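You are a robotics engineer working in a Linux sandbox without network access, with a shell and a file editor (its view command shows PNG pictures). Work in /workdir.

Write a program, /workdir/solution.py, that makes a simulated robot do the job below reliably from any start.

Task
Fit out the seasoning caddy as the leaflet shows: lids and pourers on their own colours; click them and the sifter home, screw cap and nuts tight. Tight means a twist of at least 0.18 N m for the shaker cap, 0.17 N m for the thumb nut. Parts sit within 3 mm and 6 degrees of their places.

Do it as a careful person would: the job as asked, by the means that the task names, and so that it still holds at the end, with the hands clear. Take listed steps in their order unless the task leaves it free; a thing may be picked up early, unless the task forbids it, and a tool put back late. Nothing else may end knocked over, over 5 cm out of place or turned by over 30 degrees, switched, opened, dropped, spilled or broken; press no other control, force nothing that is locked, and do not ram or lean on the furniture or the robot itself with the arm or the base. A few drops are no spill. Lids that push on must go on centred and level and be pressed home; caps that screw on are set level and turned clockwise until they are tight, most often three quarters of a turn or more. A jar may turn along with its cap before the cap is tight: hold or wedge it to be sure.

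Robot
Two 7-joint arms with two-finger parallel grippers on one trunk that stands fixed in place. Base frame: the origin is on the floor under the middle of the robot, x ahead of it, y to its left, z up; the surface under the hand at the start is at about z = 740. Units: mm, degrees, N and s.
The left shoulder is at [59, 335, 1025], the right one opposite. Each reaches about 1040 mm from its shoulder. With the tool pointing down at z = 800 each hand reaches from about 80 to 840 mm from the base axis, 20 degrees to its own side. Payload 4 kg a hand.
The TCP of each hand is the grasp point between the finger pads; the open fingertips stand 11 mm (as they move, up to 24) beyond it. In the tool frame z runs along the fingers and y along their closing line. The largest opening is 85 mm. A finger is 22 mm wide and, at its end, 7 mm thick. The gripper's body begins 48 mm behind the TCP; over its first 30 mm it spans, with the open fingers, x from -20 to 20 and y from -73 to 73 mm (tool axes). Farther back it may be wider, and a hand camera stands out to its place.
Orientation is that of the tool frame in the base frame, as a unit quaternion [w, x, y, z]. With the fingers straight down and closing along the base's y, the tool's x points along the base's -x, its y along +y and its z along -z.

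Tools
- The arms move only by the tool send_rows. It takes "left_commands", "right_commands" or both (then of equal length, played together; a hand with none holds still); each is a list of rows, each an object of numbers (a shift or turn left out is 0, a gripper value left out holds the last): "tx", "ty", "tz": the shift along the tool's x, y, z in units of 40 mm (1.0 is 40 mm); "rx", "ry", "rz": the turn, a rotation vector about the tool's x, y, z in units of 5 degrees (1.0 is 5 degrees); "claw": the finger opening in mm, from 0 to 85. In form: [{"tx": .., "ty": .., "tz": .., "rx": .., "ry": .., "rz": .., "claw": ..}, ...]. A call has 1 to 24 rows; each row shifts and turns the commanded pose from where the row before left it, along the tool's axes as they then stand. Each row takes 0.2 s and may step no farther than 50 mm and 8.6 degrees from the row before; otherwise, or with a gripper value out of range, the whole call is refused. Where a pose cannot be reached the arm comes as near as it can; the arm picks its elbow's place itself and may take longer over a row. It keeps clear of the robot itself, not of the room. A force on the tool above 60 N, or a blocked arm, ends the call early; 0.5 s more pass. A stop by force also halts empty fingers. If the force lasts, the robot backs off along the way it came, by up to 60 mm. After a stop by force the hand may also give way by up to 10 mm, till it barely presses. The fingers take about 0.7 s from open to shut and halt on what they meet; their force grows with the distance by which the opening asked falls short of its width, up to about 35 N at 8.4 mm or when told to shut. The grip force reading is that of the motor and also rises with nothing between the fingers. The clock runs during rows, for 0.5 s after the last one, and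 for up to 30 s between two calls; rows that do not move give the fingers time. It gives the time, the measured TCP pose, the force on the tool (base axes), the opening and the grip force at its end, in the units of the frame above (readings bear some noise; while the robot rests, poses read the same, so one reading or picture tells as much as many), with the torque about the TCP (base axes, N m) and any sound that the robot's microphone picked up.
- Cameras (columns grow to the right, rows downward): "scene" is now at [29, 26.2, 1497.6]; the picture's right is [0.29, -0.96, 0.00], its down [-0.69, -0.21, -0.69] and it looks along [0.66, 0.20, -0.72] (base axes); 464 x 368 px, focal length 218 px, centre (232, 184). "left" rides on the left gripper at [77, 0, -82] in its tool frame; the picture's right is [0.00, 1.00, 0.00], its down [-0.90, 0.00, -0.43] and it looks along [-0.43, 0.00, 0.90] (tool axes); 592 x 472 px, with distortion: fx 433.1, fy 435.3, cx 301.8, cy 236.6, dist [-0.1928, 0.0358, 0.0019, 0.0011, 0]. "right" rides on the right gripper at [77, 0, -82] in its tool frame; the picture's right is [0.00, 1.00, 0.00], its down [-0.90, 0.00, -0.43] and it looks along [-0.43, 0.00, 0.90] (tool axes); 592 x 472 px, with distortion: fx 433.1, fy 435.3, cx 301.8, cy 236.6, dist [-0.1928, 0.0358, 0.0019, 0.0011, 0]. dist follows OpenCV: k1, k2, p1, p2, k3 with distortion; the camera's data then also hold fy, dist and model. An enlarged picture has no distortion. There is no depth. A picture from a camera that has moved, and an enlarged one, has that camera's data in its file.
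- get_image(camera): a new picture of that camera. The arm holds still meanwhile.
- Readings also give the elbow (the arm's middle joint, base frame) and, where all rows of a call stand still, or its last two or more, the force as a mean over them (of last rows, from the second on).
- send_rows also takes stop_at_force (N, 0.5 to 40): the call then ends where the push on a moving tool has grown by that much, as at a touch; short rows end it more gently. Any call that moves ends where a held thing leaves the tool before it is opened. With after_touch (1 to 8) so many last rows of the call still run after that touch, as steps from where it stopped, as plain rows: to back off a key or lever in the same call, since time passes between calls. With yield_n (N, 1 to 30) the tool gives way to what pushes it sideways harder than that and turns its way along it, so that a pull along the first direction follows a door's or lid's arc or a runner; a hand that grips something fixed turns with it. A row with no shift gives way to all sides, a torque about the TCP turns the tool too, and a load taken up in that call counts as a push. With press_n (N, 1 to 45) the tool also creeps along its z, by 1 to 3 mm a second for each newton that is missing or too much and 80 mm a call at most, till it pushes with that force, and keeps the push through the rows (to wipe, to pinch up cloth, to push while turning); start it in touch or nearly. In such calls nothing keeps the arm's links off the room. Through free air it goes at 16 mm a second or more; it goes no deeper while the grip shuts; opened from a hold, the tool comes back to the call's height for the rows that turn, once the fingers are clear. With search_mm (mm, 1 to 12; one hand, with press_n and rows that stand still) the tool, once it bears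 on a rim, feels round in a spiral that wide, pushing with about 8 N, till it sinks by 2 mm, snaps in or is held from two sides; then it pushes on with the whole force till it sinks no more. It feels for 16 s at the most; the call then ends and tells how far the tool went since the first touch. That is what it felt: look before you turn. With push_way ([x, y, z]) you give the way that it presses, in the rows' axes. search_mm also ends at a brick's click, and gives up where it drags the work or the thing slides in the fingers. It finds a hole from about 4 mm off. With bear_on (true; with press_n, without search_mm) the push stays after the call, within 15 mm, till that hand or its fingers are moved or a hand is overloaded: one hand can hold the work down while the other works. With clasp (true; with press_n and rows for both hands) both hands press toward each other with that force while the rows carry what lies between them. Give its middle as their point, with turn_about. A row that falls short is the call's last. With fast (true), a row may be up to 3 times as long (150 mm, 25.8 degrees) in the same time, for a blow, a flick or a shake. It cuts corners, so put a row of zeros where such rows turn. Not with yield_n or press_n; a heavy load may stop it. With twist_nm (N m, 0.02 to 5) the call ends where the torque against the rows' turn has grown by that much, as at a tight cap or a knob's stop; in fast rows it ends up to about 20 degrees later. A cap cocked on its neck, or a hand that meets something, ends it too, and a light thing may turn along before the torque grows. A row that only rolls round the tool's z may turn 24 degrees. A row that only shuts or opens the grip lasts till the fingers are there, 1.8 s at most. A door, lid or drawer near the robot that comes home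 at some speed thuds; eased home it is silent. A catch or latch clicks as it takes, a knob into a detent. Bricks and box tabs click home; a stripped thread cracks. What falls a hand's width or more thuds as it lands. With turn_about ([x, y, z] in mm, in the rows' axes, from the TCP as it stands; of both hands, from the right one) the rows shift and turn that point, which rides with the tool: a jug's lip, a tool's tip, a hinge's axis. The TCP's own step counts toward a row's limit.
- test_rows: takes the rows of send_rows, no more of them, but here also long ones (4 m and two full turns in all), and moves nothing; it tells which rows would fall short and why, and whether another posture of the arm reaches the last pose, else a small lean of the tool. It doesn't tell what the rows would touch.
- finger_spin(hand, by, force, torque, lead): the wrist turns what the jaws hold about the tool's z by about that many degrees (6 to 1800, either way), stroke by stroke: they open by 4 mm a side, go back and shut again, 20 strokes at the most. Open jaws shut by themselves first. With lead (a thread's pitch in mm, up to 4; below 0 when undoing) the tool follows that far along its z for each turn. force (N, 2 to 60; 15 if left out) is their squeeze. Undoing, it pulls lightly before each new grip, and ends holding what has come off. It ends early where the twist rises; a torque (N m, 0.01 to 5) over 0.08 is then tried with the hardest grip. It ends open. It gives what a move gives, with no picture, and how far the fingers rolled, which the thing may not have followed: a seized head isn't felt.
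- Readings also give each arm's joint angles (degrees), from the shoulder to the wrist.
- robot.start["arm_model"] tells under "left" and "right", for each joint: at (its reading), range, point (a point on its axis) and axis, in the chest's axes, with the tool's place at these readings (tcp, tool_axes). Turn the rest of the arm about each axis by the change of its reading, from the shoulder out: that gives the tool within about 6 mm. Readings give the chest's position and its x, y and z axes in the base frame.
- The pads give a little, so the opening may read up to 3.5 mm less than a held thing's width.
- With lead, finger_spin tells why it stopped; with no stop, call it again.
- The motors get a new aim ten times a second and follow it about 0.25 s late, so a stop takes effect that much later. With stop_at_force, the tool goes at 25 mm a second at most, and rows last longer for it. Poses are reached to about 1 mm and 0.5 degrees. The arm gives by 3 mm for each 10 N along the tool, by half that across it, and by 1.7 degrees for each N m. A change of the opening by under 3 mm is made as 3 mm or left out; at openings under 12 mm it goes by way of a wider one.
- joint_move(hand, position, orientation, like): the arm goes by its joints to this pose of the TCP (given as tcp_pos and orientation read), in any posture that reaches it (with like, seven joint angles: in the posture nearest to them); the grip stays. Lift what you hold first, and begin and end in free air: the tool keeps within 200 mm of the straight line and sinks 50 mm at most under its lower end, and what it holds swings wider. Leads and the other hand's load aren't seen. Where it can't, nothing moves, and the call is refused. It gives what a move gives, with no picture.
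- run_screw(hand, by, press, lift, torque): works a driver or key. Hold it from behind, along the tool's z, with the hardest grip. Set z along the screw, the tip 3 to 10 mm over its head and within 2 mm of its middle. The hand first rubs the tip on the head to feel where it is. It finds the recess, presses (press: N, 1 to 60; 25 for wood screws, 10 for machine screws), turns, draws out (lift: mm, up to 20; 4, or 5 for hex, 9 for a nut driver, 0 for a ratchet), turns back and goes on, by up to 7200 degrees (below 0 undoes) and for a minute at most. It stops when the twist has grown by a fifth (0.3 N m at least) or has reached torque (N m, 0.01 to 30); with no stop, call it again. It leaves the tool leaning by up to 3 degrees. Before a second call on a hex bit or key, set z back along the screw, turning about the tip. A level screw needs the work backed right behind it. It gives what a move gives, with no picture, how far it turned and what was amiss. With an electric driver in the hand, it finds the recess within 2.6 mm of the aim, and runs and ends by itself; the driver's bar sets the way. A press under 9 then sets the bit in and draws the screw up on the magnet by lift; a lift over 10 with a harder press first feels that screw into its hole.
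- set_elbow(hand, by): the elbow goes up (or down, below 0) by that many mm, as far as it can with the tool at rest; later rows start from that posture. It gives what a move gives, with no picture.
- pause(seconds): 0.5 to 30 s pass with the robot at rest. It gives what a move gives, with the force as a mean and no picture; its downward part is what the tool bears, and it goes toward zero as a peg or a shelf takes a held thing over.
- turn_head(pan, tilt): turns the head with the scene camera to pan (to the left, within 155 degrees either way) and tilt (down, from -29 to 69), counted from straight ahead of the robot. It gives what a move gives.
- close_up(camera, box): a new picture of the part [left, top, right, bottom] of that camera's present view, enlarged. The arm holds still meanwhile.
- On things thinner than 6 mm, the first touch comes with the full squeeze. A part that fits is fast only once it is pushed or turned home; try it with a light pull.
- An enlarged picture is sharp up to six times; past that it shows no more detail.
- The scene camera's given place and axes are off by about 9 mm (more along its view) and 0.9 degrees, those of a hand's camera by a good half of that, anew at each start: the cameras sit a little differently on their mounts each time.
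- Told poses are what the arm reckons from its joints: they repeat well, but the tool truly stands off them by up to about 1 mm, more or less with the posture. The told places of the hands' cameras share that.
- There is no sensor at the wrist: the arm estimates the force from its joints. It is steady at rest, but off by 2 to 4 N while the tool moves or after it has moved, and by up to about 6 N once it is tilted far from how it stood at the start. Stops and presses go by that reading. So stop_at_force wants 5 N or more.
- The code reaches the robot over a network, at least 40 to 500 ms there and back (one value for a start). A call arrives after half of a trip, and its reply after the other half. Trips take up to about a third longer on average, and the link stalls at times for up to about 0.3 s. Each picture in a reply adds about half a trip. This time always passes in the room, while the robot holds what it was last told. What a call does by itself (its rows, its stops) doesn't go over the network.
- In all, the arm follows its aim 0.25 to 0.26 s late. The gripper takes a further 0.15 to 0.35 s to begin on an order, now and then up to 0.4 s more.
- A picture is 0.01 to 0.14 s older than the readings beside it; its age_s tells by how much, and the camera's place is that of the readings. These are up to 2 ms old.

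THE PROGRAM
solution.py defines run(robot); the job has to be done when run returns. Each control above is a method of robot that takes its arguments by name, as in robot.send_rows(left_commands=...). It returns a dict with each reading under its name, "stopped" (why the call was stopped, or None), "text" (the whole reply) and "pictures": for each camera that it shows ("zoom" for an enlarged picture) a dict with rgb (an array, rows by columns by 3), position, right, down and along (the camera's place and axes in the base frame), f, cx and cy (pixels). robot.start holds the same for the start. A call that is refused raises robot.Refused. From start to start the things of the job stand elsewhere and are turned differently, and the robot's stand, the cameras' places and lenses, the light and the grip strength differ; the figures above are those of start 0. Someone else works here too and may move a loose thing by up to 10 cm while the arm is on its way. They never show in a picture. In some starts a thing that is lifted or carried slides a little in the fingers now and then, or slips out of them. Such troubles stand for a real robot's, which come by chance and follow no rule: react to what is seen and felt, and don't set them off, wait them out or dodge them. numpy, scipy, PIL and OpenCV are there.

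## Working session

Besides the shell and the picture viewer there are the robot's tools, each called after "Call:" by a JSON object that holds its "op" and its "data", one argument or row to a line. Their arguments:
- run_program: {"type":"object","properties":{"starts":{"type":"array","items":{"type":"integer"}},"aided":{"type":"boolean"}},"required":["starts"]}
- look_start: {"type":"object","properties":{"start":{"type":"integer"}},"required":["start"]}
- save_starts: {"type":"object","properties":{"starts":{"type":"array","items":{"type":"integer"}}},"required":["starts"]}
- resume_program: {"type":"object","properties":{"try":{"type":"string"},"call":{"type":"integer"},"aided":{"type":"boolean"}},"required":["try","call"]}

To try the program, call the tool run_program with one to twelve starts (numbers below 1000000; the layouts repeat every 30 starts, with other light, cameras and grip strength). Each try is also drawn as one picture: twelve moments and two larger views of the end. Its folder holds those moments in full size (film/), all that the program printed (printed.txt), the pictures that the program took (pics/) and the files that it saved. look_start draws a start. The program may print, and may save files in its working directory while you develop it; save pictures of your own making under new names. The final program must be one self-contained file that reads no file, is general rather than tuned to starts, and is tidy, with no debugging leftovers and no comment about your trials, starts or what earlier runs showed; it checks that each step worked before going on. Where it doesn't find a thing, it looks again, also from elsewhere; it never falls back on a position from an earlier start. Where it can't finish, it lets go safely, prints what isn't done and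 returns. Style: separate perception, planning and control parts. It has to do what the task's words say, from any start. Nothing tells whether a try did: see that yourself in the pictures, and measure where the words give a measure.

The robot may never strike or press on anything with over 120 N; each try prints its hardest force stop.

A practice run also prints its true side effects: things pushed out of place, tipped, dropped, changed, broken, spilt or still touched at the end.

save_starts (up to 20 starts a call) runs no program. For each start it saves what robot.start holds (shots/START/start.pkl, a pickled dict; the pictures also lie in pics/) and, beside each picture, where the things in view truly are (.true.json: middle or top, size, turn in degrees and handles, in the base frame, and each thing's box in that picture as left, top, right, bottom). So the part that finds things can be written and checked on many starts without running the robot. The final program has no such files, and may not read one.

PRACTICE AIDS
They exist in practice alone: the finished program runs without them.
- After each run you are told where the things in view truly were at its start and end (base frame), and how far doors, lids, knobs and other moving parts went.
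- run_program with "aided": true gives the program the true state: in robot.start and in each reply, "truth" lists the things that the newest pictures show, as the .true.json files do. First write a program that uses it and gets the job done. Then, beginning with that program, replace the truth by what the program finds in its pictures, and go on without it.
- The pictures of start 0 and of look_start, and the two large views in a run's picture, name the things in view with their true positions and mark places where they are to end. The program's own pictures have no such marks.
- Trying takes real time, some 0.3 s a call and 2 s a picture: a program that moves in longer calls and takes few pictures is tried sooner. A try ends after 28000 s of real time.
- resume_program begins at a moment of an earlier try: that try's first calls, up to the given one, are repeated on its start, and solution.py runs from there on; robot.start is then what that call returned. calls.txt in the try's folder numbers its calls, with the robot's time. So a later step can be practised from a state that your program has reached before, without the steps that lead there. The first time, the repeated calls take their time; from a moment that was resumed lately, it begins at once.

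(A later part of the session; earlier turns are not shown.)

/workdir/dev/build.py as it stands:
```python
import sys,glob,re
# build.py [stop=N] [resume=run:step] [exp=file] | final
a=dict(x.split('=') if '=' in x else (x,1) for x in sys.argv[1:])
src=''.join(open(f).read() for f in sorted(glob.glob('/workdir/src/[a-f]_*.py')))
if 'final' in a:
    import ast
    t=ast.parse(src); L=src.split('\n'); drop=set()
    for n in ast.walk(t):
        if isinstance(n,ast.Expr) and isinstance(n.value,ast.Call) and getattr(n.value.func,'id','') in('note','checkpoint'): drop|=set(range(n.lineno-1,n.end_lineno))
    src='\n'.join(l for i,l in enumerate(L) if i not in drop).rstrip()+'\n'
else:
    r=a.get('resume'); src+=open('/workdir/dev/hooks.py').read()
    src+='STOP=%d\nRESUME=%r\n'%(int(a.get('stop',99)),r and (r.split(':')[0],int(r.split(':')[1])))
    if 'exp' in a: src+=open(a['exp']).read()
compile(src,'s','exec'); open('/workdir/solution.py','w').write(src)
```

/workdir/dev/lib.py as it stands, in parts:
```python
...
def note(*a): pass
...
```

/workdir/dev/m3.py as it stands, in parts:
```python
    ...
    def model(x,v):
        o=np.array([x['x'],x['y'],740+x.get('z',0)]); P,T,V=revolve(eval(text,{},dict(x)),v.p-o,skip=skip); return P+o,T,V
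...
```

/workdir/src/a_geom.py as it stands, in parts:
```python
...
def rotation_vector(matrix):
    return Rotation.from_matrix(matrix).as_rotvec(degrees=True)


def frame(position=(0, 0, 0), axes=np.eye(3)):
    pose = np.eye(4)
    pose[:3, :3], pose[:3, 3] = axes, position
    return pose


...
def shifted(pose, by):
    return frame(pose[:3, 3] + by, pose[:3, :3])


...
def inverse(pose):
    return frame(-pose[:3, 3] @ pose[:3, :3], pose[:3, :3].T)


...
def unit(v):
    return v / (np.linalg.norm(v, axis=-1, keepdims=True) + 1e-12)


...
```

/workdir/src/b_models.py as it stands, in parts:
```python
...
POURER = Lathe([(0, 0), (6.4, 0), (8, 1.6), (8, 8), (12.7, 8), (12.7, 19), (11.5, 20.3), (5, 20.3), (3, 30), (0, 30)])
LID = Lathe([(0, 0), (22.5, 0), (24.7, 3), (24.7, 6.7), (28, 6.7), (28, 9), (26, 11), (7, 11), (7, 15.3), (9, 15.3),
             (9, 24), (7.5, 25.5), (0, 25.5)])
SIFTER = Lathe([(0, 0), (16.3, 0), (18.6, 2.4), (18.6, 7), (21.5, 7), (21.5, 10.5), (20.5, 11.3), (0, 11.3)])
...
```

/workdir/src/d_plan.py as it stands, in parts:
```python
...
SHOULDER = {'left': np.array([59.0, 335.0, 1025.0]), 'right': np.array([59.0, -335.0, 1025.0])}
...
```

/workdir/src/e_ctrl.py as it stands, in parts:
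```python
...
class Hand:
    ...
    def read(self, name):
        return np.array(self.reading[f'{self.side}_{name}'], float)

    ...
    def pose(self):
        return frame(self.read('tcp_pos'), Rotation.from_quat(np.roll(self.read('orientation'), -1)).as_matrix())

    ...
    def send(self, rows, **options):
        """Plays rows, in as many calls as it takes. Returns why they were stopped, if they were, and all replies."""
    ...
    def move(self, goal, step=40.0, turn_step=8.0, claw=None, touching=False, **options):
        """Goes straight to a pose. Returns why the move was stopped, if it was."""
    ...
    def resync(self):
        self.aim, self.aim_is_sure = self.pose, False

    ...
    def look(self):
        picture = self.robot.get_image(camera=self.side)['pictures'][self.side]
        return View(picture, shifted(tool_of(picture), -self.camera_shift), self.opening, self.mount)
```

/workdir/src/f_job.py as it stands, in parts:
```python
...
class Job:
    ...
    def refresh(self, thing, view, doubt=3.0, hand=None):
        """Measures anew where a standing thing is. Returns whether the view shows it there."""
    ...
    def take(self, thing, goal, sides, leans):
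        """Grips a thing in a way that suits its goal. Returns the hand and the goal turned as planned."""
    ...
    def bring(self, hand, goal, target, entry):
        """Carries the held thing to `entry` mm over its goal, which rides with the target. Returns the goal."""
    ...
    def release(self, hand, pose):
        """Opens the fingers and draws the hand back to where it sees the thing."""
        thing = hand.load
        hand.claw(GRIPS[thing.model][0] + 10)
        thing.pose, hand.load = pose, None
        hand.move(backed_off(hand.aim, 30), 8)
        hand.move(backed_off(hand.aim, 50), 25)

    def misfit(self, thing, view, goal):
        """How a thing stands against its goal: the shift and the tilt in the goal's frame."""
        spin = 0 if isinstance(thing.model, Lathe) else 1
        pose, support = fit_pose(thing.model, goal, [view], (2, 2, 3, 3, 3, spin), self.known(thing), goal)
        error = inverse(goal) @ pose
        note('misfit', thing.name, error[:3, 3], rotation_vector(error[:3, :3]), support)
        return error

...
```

View /workdir/tmp/a.png

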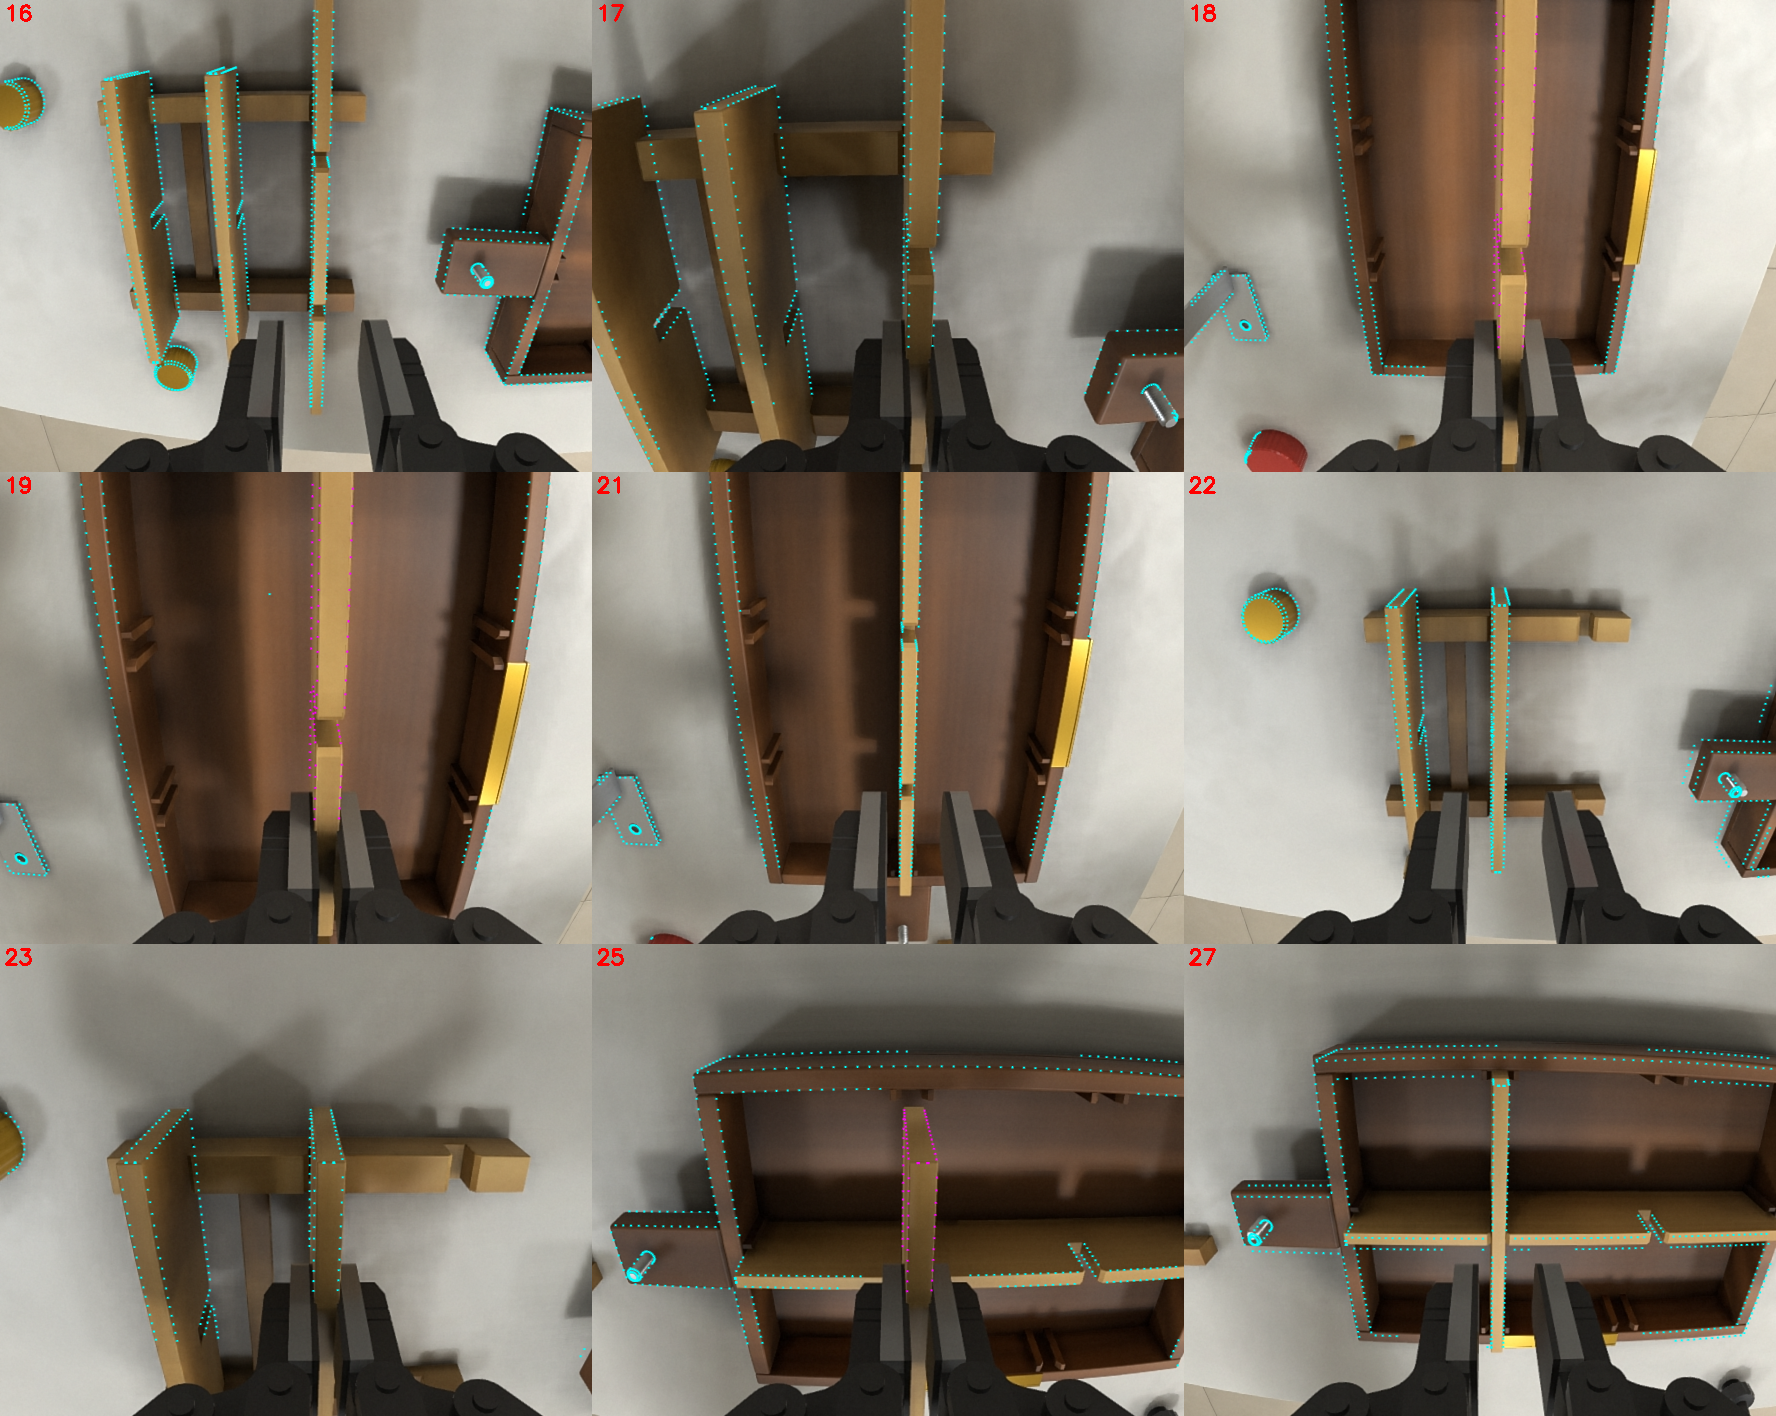

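```bash
cd /workdir; cat > dev/x1.py <<'E'
def click_on(self, closure, jar):
    depth = {POURER: 8, SIFTER: 7, LID: 6.7}[closure.model]
    hand, goal = self.take(closure, frame(jar.position + Z * (jar.model.height - depth)), ['left', 'right'], range(0, 45, 5))
    goal = self.bring(hand, goal, jar, depth + 5)
    at = goal @ inverse(hand.grip)
    def st(tag): note(tag, hand.pose[:3, 3] - at[:3, 3], rotation_vector(hand.pose[:3,:3] @ at[:3,:3].T), hand.read('force'), hand.read('moment'))
    hand.move(shifted(at, Z * 2), 2, touching=True); st('near')
    k = self.stoppers.index(closure)
    if k == 0:
        for f in (10, 20, 30):
            hand.send([{'tz': 0.0}] * 8, press_n=f); st('press %d' % f)
    elif k == 1:
        for f in (10, 20, 30):
            hand.send([{'tz': 0.0}] * 8, press_n=f, yield_n=2); st('yield %d' % f)
    else:
        inward = -unit((at[:3, 3] - SHOULDER['left']) * (1, 1, 0))
        for d in (4, 8, 12, 16, 20):
            hand.move(shifted(at, Z * (2 - d) + inward * 0.27 * d), 2, touching=True); st('ff %d' % d)
    if k < 2:
        hand.send([{'tz': 0.0}] * 3); st('rest')
        hand.resync()
    else:
        hand.move(at, 4, touching=True); st('back')
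    self.release(hand, goal); st('released')
    view = hand.look()
    self.misfit(closure, view, goal); self.refresh(jar, view)
    self.fitted.append(closure)
Job.click_on = click_on
E
python3 dev/build.py stop=9 resume=010_start1:6 exp=dev/x1.py
```

```text
(no output)
```

Call:
{"op": "resume_program", "data": {
  "try": "010_start1",
  "call": 172
}}

```text
start 1: the program ran to its end; ended at 377 s after 87 calls; force stops 0; side effects: none; picture: runs/011_start1/film.png
truly, at the start (base frame, mm): caddy tray middle [605.0, 224.0, 764.0], turned -87.0 degrees; long divider middle [609.0, 454.0, 767.0], turned 6.0 degrees; short divider middle [605.0, 496.0, 767.0], turned 6.0 degrees; short divider middle [600.0, 538.0, 767.0], turned 6.0 degrees; salt pot middle [671.0, -210.0, 772.0], turned -89.0 degrees; sugar pot middle [677.0, -32.0, 772.0], turned -86.0 degrees; pepper pot middle [689.0, -115.0, 772.0], turned -81.0 degrees; soy cruet middle [789.0, -134.0, 785.0], turned -116.0 degrees; vinegar cruet middle [767.0, -37.0, 785.0], turned -86.0 degrees; chilli shaker middle [773.0, -253.0, 780.0], turned -84.0 degrees; carrying handle middle [793.0, 184.0, 801.0], turned -84.0 degrees; pot lid middle [607.0, -109.0, 753.0], turned -85.0 degrees; pot lid middle [588.0, -223.0, 753.0], turned -90.0 degrees; pot lid middle [589.0, -11.0, 753.0], turned -105.0 degrees; pourer middle [448.0, 60.0, 755.0], turned -99.0 degrees; pourer middle [523.0, 0.0, 755.0], turned -71.0 degrees
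truly, at the end (base frame, mm): caddy tray middle [609.0, 220.0, 764.0], turned -87.0 degrees; long divider middle [610.0, 220.0, 767.0], turned -87.0 degrees; short divider middle [609.0, 256.0, 767.0], turned 4.0 degrees; short divider middle [613.0, 184.0, 767.0], turned 3.0 degrees; salt pot middle [671.0, -210.0, 772.0], turned -89.0 degrees; sugar pot middle [677.0, -32.0, 772.0], turned -86.0 degrees; pepper pot middle [689.0, -115.0, 772.0], turned -81.0 degrees; soy cruet middle [645.0, 294.0, 791.0], turned -126.0 degrees; vinegar cruet middle [649.0, 220.0, 791.0], turned -96.0 degrees; chilli shaker middle [650.0, 149.0, 786.0], turned -54.0 degrees; carrying handle middle [793.0, 184.0, 801.0], turned -84.0 degrees; pot lid middle [607.0, -109.0, 753.0], turned -85.0 degrees; pot lid middle [588.0, -223.0, 753.0], turned -90.0 degrees; pot lid middle [589.0, -11.0, 753.0], turned -105.0 degrees; pourer middle [645.0, 294.0, 843.0], turned -58.0 degrees; pourer middle [649.0, 220.0, 843.0], turned -41.0 degrees
```

```bash
cd /workdir; wc -l src/*.py dev/*.py; cat runs/011_start1/log.txt | cut -c1-260 | head -60
```

```text
   113 src/a_geom.py
   206 src/b_models.py
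   320 src/c_percept.py
   149 src/d_plan.py
    89 src/e_ctrl.py
   322 src/f_job.py
    69 dev/base.py
    15 dev/build.py
     7 dev/col.py
    14 dev/e1.py
    24 dev/e2.py
    50 dev/e3.py
    28 dev/e4.py
    22 dev/e5.py
    61 dev/hooks.py
    28 dev/lib.py
    39 dev/m1.py
    55 dev/m2.py
    48 dev/m3.py
    40 dev/m4.py
    15 dev/sheet.py
    11 dev/show.py
    17 dev/t1.py
    22 dev/t2.py
     7 dev/t3.py
   101 dev/vis.py
    28 dev/x1.py
  1900 total
[172 p49 262s] =========== step 6 black pourer call 172 real 249
[172 p49 262s] plan black pourer left [448.49  58.54 772.57] 140.00 [ 0. -0.  0.]
[176 p50 272s] found black pourer 0.49 [447.26  59.98 740.  ] 0.00
[179 p50 278s] grip 26.10 37.2
[180 p51 278s] refresh black pourer [ 0.34 -0.25  0.  ] 0.00 0.66
[180 p51 278s] in hand support 0.73
[180 p51 278s] held [ 0.72  0.1  33.58] seen [0.19 0.03 0.71] [ 0.02  1.84 -0.  ]
[183 p52 282s] in hand support 0.69
[183 p52 282s] slide [ 0.75 -0.01 -0.74] [-0.02  0.04  0.  ]
[183 p52 282s] refresh black cruet [-0.58 -1.51  0.  ] -0.00 0.62
[186 p53 285s] in hand support 0.74
[186 p53 285s] slide [-0.09 -0.03 -0.29] [-0.   -0.69  0.  ]
[186 p53 285s] miss [ 0.27  0.5  -0.37] [ 0.24 -0.07  0.01]
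[189 p54 288s] in hand support 0.73
[189 p54 288s] slide [-0.22 -0.02 -0.19] [-0.   -0.73  0.  ]
[189 p54 288s] miss [-0.25 -0.46 -0.05] [-0.17  0.19  0.01]
[192 p55 290s] in hand support 0.73
[192 p55 290s] slide [-0.13 -0.03 -0.26] [ 0.   -0.71  0.  ]
[192 p55 290s] miss [-0.25  0.06 -0.23] [-0.16  0.2   0.01]
[193 p55 292s] near [0.13 0.33 1.86] [0.09 0.1  0.09] [-0.6 -1.1  1.4] [0.19 0.15 0.07]
[194 p55 294s] press 10 [0.53 0.13 1.86] [ 0.21 -0.36  0.09] [-1.  -1.   9.7] [0.26 0.3  0.  ]
[195 p55 296s]   <send_rows> None | heard: snap
[195 p55 296s] press 20 [2.03 0.13 0.66] [ 0.09 -0.58  0.09] [-3.8 -0.6 20.1] [ 0.17  0.25 -0.01]
[196 p55 298s] press 30 [ 3.73 -0.17  0.56] [ 0.1  -1.16  0.09] [-5.4  0.3 30.1] [0.17 0.2  0.  ]
[197 p55 300s] rest [ 4.03 -0.27  0.56] [ 0.1  -1.27  0.09] [-4.8  0.2 29.9] [0.17 0.17 0.  ]
[200 p55 304s] released [-0.27  0.13 59.66] [ 0.32 -0.01  0.09] [-0.6 -0.2 -0.5] [0.04 0.09 0.05]
[201 p56 304s] misfit black pourer [ 2.01 -2.07 -2.04] [-0.82 -0.67 -0.  ] 0.73
[201 p56 304s] refresh black cruet [ 3.14 -0.    0.  ] -0.00 0.38
[201 p56 304s] =========== step 7 green pourer call 201 real 292
[201 p56 304s] plan green pourer left [523.33  -1.1  772.57] 140.00 [ 0. -0.  0.]
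[203 p57 308s] found green pourer 0.56 [522.09  -0.17 740.  ] 0.00
[206 p57 314s] grip 26.10 36.9
[207 p58 314s] refresh green pourer [-0.27  0.02  0.  ] 0.00 0.66
[207 p58 314s] in hand support 0.68
[207 p58 314s] held [ 0.6  -0.12 32.86] seen [ 0.7   0.01 -0.29] [-0.09  1.03  0.  ]
[210 p59 318s] in hand support 0.69
[210 p59 318s] slide [-0.17  0.03  0.12] [-0.02 -0.03  0.  ]
[210 p59 318s] refresh green cruet [-0.6  -1.64  0.  ] -0.00 0.58
[213 p60 321s] in hand support 0.71
[213 p60 321s] slide [ 0.14 -0.03 -0.53] [ 0.   -0.54  0.  ]
[213 p60 321s] miss [-0.53  0.51 -0.7 ] [ 0.02 -0.12  0.05]
[216 p61 323s] in hand support 0.71
[216 p61 323s] slide [ 0.49 -0.08 -0.89] [ 0.02 -0.59  0.  ]
[216 p61 323s] miss [ 1.2  -0.11  0.98] [0.42 0.31 0.03]
[219 p62 325s] in hand support 0.70
[219 p62 325s] slide [ 0.76 -0.08 -0.66] [0.04 0.17 0.  ]
[219 p62 325s] miss [-0.19 -0.06  0.45] [-0.12  0.35  0.03]
[220 p62 327s] near [ 0.78 -0.37  2.91] [-0.32 -0.31  0.03] [-0.4 -0.9  1.5] [ 0.26  0.24 -0.04]
[221 p62 329s] yield 10 [ 1.28 -0.57  2.21] [-0.11 -0.55  0.15] [-1.2 -0.5  9.6] [ 0.34  0.31 -0.04]
[222 p62 332s]   <send_rows> None | heard: snap
[222 p62 332s] yield 20 [ 2.48 -0.77  1.21] [-0.03 -0.91  0.15] [-2.7 -0.5 19.8] [ 0.31  0.2  -0.05]
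[223 p62 334s] yield 30 [ 2.78 -1.17  0.91] [-0.33 -1.68  0.15] [-2.4  0.  29.6] [ 0.19  0.19 -0.04]
[224 p62 335s] rest [ 2.88 -1.17  0.91] [-0.33 -1.68  0.15] [-2.2  0.  29.5] [ 0.16  0.17 -0.05]
[227 p62 339s] released [-2.92  0.73 59.71] [-0.08 -0.21  0.15] [-0.3  0.3 -1.2] [-0.06  0.18 -0.08]
[228 p63 339s] misfit green pourer [ 1.7  -1.9  -1.49] [ 0.21 -1.35  0.  ] 0.67
[228 p63 339s] refresh green cruet [ 2.9  -1.09  0.  ] -0.00 0.35
[228 p63 339s] =========== step 8 sifter call 228 real 334
[228 p63 339s] plan sifter left [ 512.14 -160.12  766.79] 130.00 [ 0. -0.  0.]
[230 p64 343s] found sifter 0.73 [ 511.34 -159.4   740.  ] 0.00
[233 p64 350s] grip 42.50 36.4
```

```bash
cd /workdir; cat src/a_geom.py src/b_models.py
```

```text
"""Fits out the seasoning caddy: dividers, jars, their closures, the handle and its nuts.

Sections: geometry, models of the parts, perception, planning, control, and the job itself.
Lengths are in mm, angles in degrees; a pose is a 4 x 4 matrix.
"""
import itertools

import cv2
import numpy as np
from scipy.spatial import ConvexHull
from scipy.spatial.transform import Rotation

TABLE = 740.0
X, Y, Z = np.eye(3)


# ====================================================================== geometry

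def rotation(vector):
    return Rotation.from_rotvec(np.asarray(vector, float), degrees=True).as_matrix()


def rotation_vector(matrix):
    return Rotation.from_matrix(matrix).as_rotvec(degrees=True)


def frame(position=(0, 0, 0), axes=np.eye(3)):
    pose = np.eye(4)
    pose[:3, :3], pose[:3, 3] = axes, position
    return pose


def offset(six):
    """The pose made of a shift and a rotation vector."""
    return frame(six[:3], rotation(six[3:]))


def standing(position, yaw=0.0):
    return frame(position, rotation(Z * yaw))


def shifted(pose, by):
    return frame(pose[:3, 3] + by, pose[:3, :3])


def turned(pose, vector, pivot):
    """The pose after a turn about a point, both given in the base frame."""
    turn = rotation(vector)
    return frame(pivot + turn @ (pose[:3, 3] - pivot), turn @ pose[:3, :3])


def inverse(pose):
    return frame(-pose[:3, 3] @ pose[:3, :3], pose[:3, :3].T)


def apply(pose, points):
    return points @ pose[:3, :3].T + pose[:3, 3]


def unit(v):
    return v / (np.linalg.norm(v, axis=-1, keepdims=True) + 1e-12)


def heading(v):
    return float(np.degrees(np.arctan2(v[1], v[0])))


def angle_between(a, b):
    return float(np.degrees(np.arccos(np.clip(unit(a) @ unit(b), -1, 1))))


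def nearest_angle(angle, to, period=360):
    return to + (angle - to + period / 2) % period - period / 2


def circle(count, start=0.0):
    a = np.radians(start) + np.arange(count) * 2 * np.pi / count
    return np.stack([np.cos(a), np.sin(a), 0 * a], 1)


def line(a, b, spacing):
    a, b = np.array(a, float), np.array(b, float)
    count = max(2, round(np.linalg.norm(b - a) / spacing))
    return a + ((np.arange(count) + 0.5) / count)[:, None] * (b - a)


def box(xs, ys, zs):
    """An upright box as its lowest and its highest corner."""
    return np.sort(np.array([xs, ys, zs], float).T, axis=0)


def box_points(corners, spacing=4.0):
    """Points that cover the faces of a box."""
    grid = np.stack(np.meshgrid(*[np.linspace(a, b, int((b - a) / spacing) + 2) for a, b in corners.T]), -1)
    grid = grid.reshape(-1, 3)
    return grid[((grid == corners[0]) | (grid == corners[1])).any(1)]


def cut_by_boxes(boxes, points, eye, margin):
    """Which sight lines, from the points to the eye, pass through one of the boxes."""
    ray = eye - points
    ray = np.where(np.abs(ray) < 1e-9, 1e-9, ray)[:, None]
    t0, t1 = (boxes[:, 0] - margin - points[:, None]) / ray, (boxes[:, 1] + margin - points[:, None]) / ray
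    enter, leave = np.minimum(t0, t1).max(2), np.maximum(t0, t1).min(2)
    return ((leave > np.maximum(enter, 0)) & (enter < 1)).any(1)


def gap_to_boxes(boxes, points):
    """The least distance from the points to the boxes; below zero where one lies inside."""
    beyond = np.maximum(boxes[:, 0] - points[:, None], points[:, None] - boxes[:, 1])
    return float((np.linalg.norm(np.maximum(beyond, 0), axis=2) + np.minimum(beyond.max(2), 0)).min(initial=99))


# ====================================================================== models of the parts
# A model gives its visible edges (contour), tells which sight lines it cuts (hides), and holds
# points of its surface (cloud) and of the piece that has its colour (patch).

class Lathe:
    """A round part, given by its (radius, height) profile from the foot outward, up and back in."""

    def __init__(self, profile):
        self.profile = np.array(profile, float)
        step = unit(np.diff(self.profile, axis=0))
        normal = np.stack([step[:, 1], -step[:, 0]], 1)
        self.outward = unit(np.vstack([normal[:1], normal[:-1] + normal[1:], normal[-1:]]))
        self.radius, self.height = self.profile.max(0)
        rings = np.vstack([self.profile, *(line(a, b, 5) for a, b in zip(self.profile, self.profile[1:]))])
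        self.cloud = np.vstack([circle(int(r * 1.5) + 1) * r + Z * z for r, z in rings])
        self.patch = self.cloud

    def contour(self, eye):
        around = circle(int(np.clip(self.radius * 3, 24, 64)), heading(eye))
        points, tangents, probes = [], [], []
        for (r, z), (dr, dz) in zip(self.profile[1:-1], self.outward[1:-1]):
            points.append(around * r + Z * z)
            tangents.append(np.cross(Z, around))
            probes.append(points[-1] + 0.3 * (around * dr + Z * dz))
        for (r0, z0), (r1, z1) in zip(self.profile, self.profile[1:]):
            if z1 - z0 < 3:
                continue
            cosine = (r0 + (r1 - r0) / (z1 - z0) * (eye[2] - z0)) / (np.hypot(*eye[:2]) + 1e-9)
            for side in (1, -1) if abs(cosine) < 1 else ():
                out = circle(1, heading(eye) + side * np.degrees(np.arccos(cosine)))[0]
                points.append(line(out * r0 + Z * z0, out * r1 + Z * z1, 3))
                tangents.append(np.tile(unit(points[-1][1] - points[-1][0]), (len(points[-1]), 1)))
                probes.append(points[-1] + 0.3 * out)
        seen = ~self.hides(np.vstack(probes), eye, 0)
        return np.vstack(points)[seen], np.vstack(tangents)[seen]

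    def hides(self, points, eye, margin):
        profile = self.profile + self.outward * margin
        (r0, z0), (dr, dz) = profile[:-1].T, np.diff(profile, axis=0).T
        ray = eye - points
        rise = np.where(np.abs(ray[:, 2:]) < 1e-3, 1e-3, ray[:, 2:])
        t0, dt = (z0 - points[:, 2:]) / rise, dz / rise
        start = points[:, None, :2] + t0[..., None] * ray[:, None, :2]
        drift = dt[..., None] * ray[:, None, :2]
        a = (drift ** 2).sum(-1) - dr ** 2 + 1e-9
        b = (start * drift).sum(-1) - r0 * dr
        root = b * b - a * ((start ** 2).sum(-1) - r0 ** 2)
        cut = False
        for sign in (1, -1):
            u = (sign * np.sqrt(np.abs(root)) - b) / a
            t = t0 + u * dt
            cut = cut | ((root > 0) & (u >= 0) & (u <= 1) & (t > 0) & (t < 1))
        return cut.any(1)


class Solid:
    """A part made of boxes and posed round pieces.

    An edge is (from, to, normal of one face, normal of the other, radius of its rounding).
    """

    def __init__(self, boxes, edges=(), rounds=(), patch=None, spacing=4.0):
        self.boxes, self.rounds = np.array(boxes), rounds
        rows = [np.hstack([p, unit(np.subtract(b, a)), n1, n2, bevel])
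                for a, b, n1, n2, bevel in edges for p in line(a, b, spacing)]
        self.edges = np.array(rows).reshape(-1, 13)
        self.cloud = np.vstack([box_points(b) for b in boxes] + [apply(at, r.cloud) for r, at in rounds])
        self.patch = self.cloud if patch is None else patch

    def contour(self, eye):
        points, tangents, n1, n2, bevel = np.split(self.edges, [3, 6, 9, 12], axis=1)
        centre = points - bevel * (n1 + n2)
        a1, a2 = (((eye - centre) * n).sum(1, keepdims=True) for n in (n1, n2))
        points = centre + bevel * unit(np.where((a1 > 0) & (a2 > 0), n1 + n2, np.abs(a2) * n1 + np.abs(a1) * n2))
        facing = ((a1 > 0) | (a2 > 0))[:, 0]
        points, tangents = [points[facing]], [tangents[facing]]
        for piece, at in self.rounds:
            p, t = piece.contour(apply(inverse(at), eye))
            points.append(apply(at, p))
            tangents.append(t @ at[:3, :3].T)
        points, tangents = np.vstack(points), np.vstack(tangents)
        seen = ~self.hides(points, eye, -0.5)
        return points[seen], tangents[seen]

    def hides(self, points, eye, margin):
        cut = cut_by_boxes(self.boxes, points, eye, margin)
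        for piece, at in self.rounds if margin > 0 else ():
            back = inverse(at)
            cut |= piece.hides(apply(back, points), apply(back, eye), margin)
        return cut


SIDES = list(itertools.product((1, -1), repeat=2))
FLOOR, WALL = 6.0, 34.0                    # heights in the tray
CELL_X, CELL_Y, STUD_X = 72.0, 36.5, 150.0
DIVIDER_HEIGHT, RACK_FLOOR, GRIP_HEIGHT = 42.0, 6.0, 112.0


def tray_model():
    """x runs along the tray; the brass plate, which marks the front, lies toward -y."""
    boxes, edges = [box((-113, 113), (-78, 78), (0, FLOOR))], []
    for s in (1, -1):
        boxes += [box((-113, 113), (70 * s, 78 * s), (0, WALL)), box((105 * s, 113 * s), (-78, 78), (0, WALL)),
                  box((113 * s, 166 * s), (-16, 16), (21, WALL))]
        edges += [((166 * s, -14, WALL), (166 * s, 14, WALL), Z, X * s, 1.2),
                  ((166 * s, -14, 21), (166 * s, 14, 21), -Z, X * s, 1.2)]
    for s, t in SIDES:
        edges += [((35 * t * (s < 0), 78 * s, WALL), (113 * t, 78 * s, WALL), Z, Y * s, 0.8),
                  ((45 * t, 70 * s, WALL), (105 * t, 70 * s, WALL), Z, -Y * s, 0.8),
                  ((113 * s, 16 * t, WALL), (113 * s, 78 * t, WALL), Z, X * s, 0.8),
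                  ((105 * s, 10 * t, WALL), (105 * s, 70 * t, WALL), Z, -X * s, 0.8),
                  ((113 * s, 16 * t, WALL), (164 * s, 16 * t, WALL), Z, Y * t, 1.2),
                  ((113 * s, 16 * t, 21), (164 * s, 16 * t, 21), -Z, Y * t, 1.2),
                  ((113 * s, 78 * t, 2), (113 * s, 78 * t, 32), X * s, Y * t, 0.8),
                  ((35 * t, 78 * s, 0), (113 * t, 78 * s, 0), -Z, Y * s, 0.8),
                  ((113 * s, 16 * t, 0), (113 * s, 78 * t, 0), -Z, X * s, 0.8)]
    stud = Lathe([(0, WALL), (3, WALL), (3, 47), (2.2, 48), (0, 48)])
    return Solid(boxes, edges, [(stud, frame(X * STUD_X * s)) for s in (1, -1)],
                 patch=box_points(box((-113, 113), (-78, 78), (0, WALL))))


def divider_model(length, slots, slots_up):
    half, top = length / 2, DIVIDER_HEIGHT
    ends = [-half, *(x + 3.5 * s for x in slots for s in (-1, 1)), half]
    boxes = [box((-half, half), (-3, 3), (0, top / 2) if slots_up else (top / 2, top))]
    edges = []
    for a, b in zip(ends[::2], ends[1::2]):
        boxes.append(box((a, b), (-3, 3), (0, top)))
        for s in (1, -1):
            edges += [((a + 2, 3 * s, top), (b - 2, 3 * s, top), Z, Y * s, 0.4),
                      ((a + 2, 3 * s, 0), (b - 2, 3 * s, 0), -Z, Y * s, 0.4)]
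    for x, way in zip(ends, itertools.cycle((-1, 1))):
        low, high = (1, top - 1) if abs(x) == half else (top / 2, top - 3) if slots_up else (1, top / 2)
        edges += [((x, 3 * s, low), (x, 3 * s, high), X * way, Y * s, 0.4) for s in (1, -1)]
        if abs(x) == half:
            edges += [((x, -2, top), (x, 2, top), Z, X * way, 0.4)] * 4
    return Solid(boxes, edges, patch=box_points(box((-half, half), (-3, 3), (top - 1, top))), spacing=3.0)


def handle_model():
    grip = Lathe([(0, -45), (10, -45), (11, -44), (11, 44), (10, 45), (0, 45)])
    grip_at = frame(Z * GRIP_HEIGHT, rotation(Y * 90))
    hole = Lathe([(0, 2.9), (3.8, 3), (0, 3.1)])
    boxes, edges = [], []
    for s in (1, -1):
        boxes += [box((108.5 * s, 163 * s), (-14, 14), (0, 3)), box((102.5 * s, 120.5 * s), (-1.5, 1.5), (3, 108)),
                  box((45 * s, 108 * s), (-1.5, 1.5), (103, 121))]
        edges += [((163 * s, -14, 3), (163 * s, 14, 3), Z, X * s, 0), ((163 * s, -14, 0), (163 * s, 14, 0), -Z, X * s, 0),
                  ((108.5 * s, -14, 3), (108.5 * s, 14, 3), Z, -X * s, 0)]
    for s, t in SIDES:
        y = 1.5 * t
        edges += [((108.5 * s, 14 * t, 3), (163 * s, 14 * t, 3), Z, Y * t, 0),
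                  ((108.5 * s, 14 * t, 0), (163 * s, 14 * t, 0), -Z, Y * t, 0),
                  ((102.5 * s, y, 5), (102.5 * s, y, 90), -X * s, Y * t, 0),
                  ((120.5 * s, y, 5), (120.5 * s, y, 90), X * s, Y * t, 0),
                  ((50 * s, y, 121), (93 * s, y, 121), Z, Y * t, 0), ((50 * s, y, 103), (93 * s, y, 103), -Z, Y * t, 0)]
    rounds = [(grip, grip_at)] + [(hole, frame(X * STUD_X * s)) for s in (1, -1)]
    return Solid(boxes, edges, rounds, patch=apply(grip_at, grip.cloud))


def gripper_model(opening):
    """The hand as boxes in its tool frame: body, wrist and camera first, then the fingers."""
    tip, half = fingertip(opening), opening / 2
    boxes = [box((-20, 20), (-45, 45), (-85, -48)), box((-40, 40), (-40, 40), (-150, -85)),
             box((-47, 47), (-47, 47), (-330, -150)), box((40, 102), (-25, 25), (-110, -65))]
    for s in (1, -1):
        boxes += [box((-11, 11), (half * s, (half + 9) * s), (tip - 14, tip)),
                  box((-11, 11), (half * s, (half + 15) * s), (tip - 38, tip - 14)),
                  box((-14, 14), (half * s, (half + 24) * s), (tip - 46, tip - 38)),
                  box((-20, 20), (max(half - 8, 0) * s, max(half + 32, 45) * s), (-80, tip - 46))]
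    return np.array(boxes)


def fingertip(opening):
    """How far the fingertips stand beyond the TCP."""
    return float(np.sqrt(57.5 ** 2 - (opening / 2 - 5.7) ** 2) - 33)


TRAY, HANDLE = tray_model(), handle_model()
RACK = Solid([box((-55, 55), (-60, 60), (0, 24))])
LONG_DIVIDER, SHORT_DIVIDER = divider_model(209, (-36, 36), True), divider_model(139, (0,), False)
POT = Lathe([(0, 0), (26.6, 0), (28, 2), (28, 64), (26, 64), (25, 62.8), (25, 4), (0, 4)])
CRUET = Lathe([(0, 0), (25.5, 0), (27, 2), (27, 62), (23.4, 71.5), (12, 80), (12, 90), (9.3, 90), (8.2, 88.8),
               (8.2, 60), (0, 60)])
SHAKER = Lathe([(0, 0), (25.5, 0), (27, 2), (27, 65), (25.5, 67), (21.5, 67), (21.5, 80), (19.6, 80), (18.8, 78.8),
                (18.8, 4), (0, 4)])
POURER = Lathe([(0, 0), (6.4, 0), (8, 1.6), (8, 8), (12.7, 8), (12.7, 19), (11.5, 20.3), (5, 20.3), (3, 30), (0, 30)])
LID = Lathe([(0, 0), (22.5, 0), (24.7, 3), (24.7, 6.7), (28, 6.7), (28, 9), (26, 11), (7, 11), (7, 15.3), (9, 15.3),
             (9, 24), (7.5, 25.5), (0, 25.5)])
SIFTER = Lathe([(0, 0), (16.3, 0), (18.6, 2.4), (18.6, 7), (21.5, 7), (21.5, 10.5), (20.5, 11.3), (0, 11.3)])
CAP = Lathe([(0, 0), (25.7, 0), (25.7, 20.4), (24.6, 21.6), (0, 21.6)])
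NUT = Lathe([(0, 0), (12.2, 0), (12.2, 14.7), (11, 16), (0, 16)])


class Thing:
    """One part on the table: its model, its colour and its last known pose."""

    def __init__(self, name, model, colour):
        self.name, self.model, self.colour, self.pose = name, model, colour, None
        self.base = TABLE + (RACK_FLOOR if colour == 'bamboo' else 0)

    @property
    def position(self):
        return self.pose[:3, 3]
```

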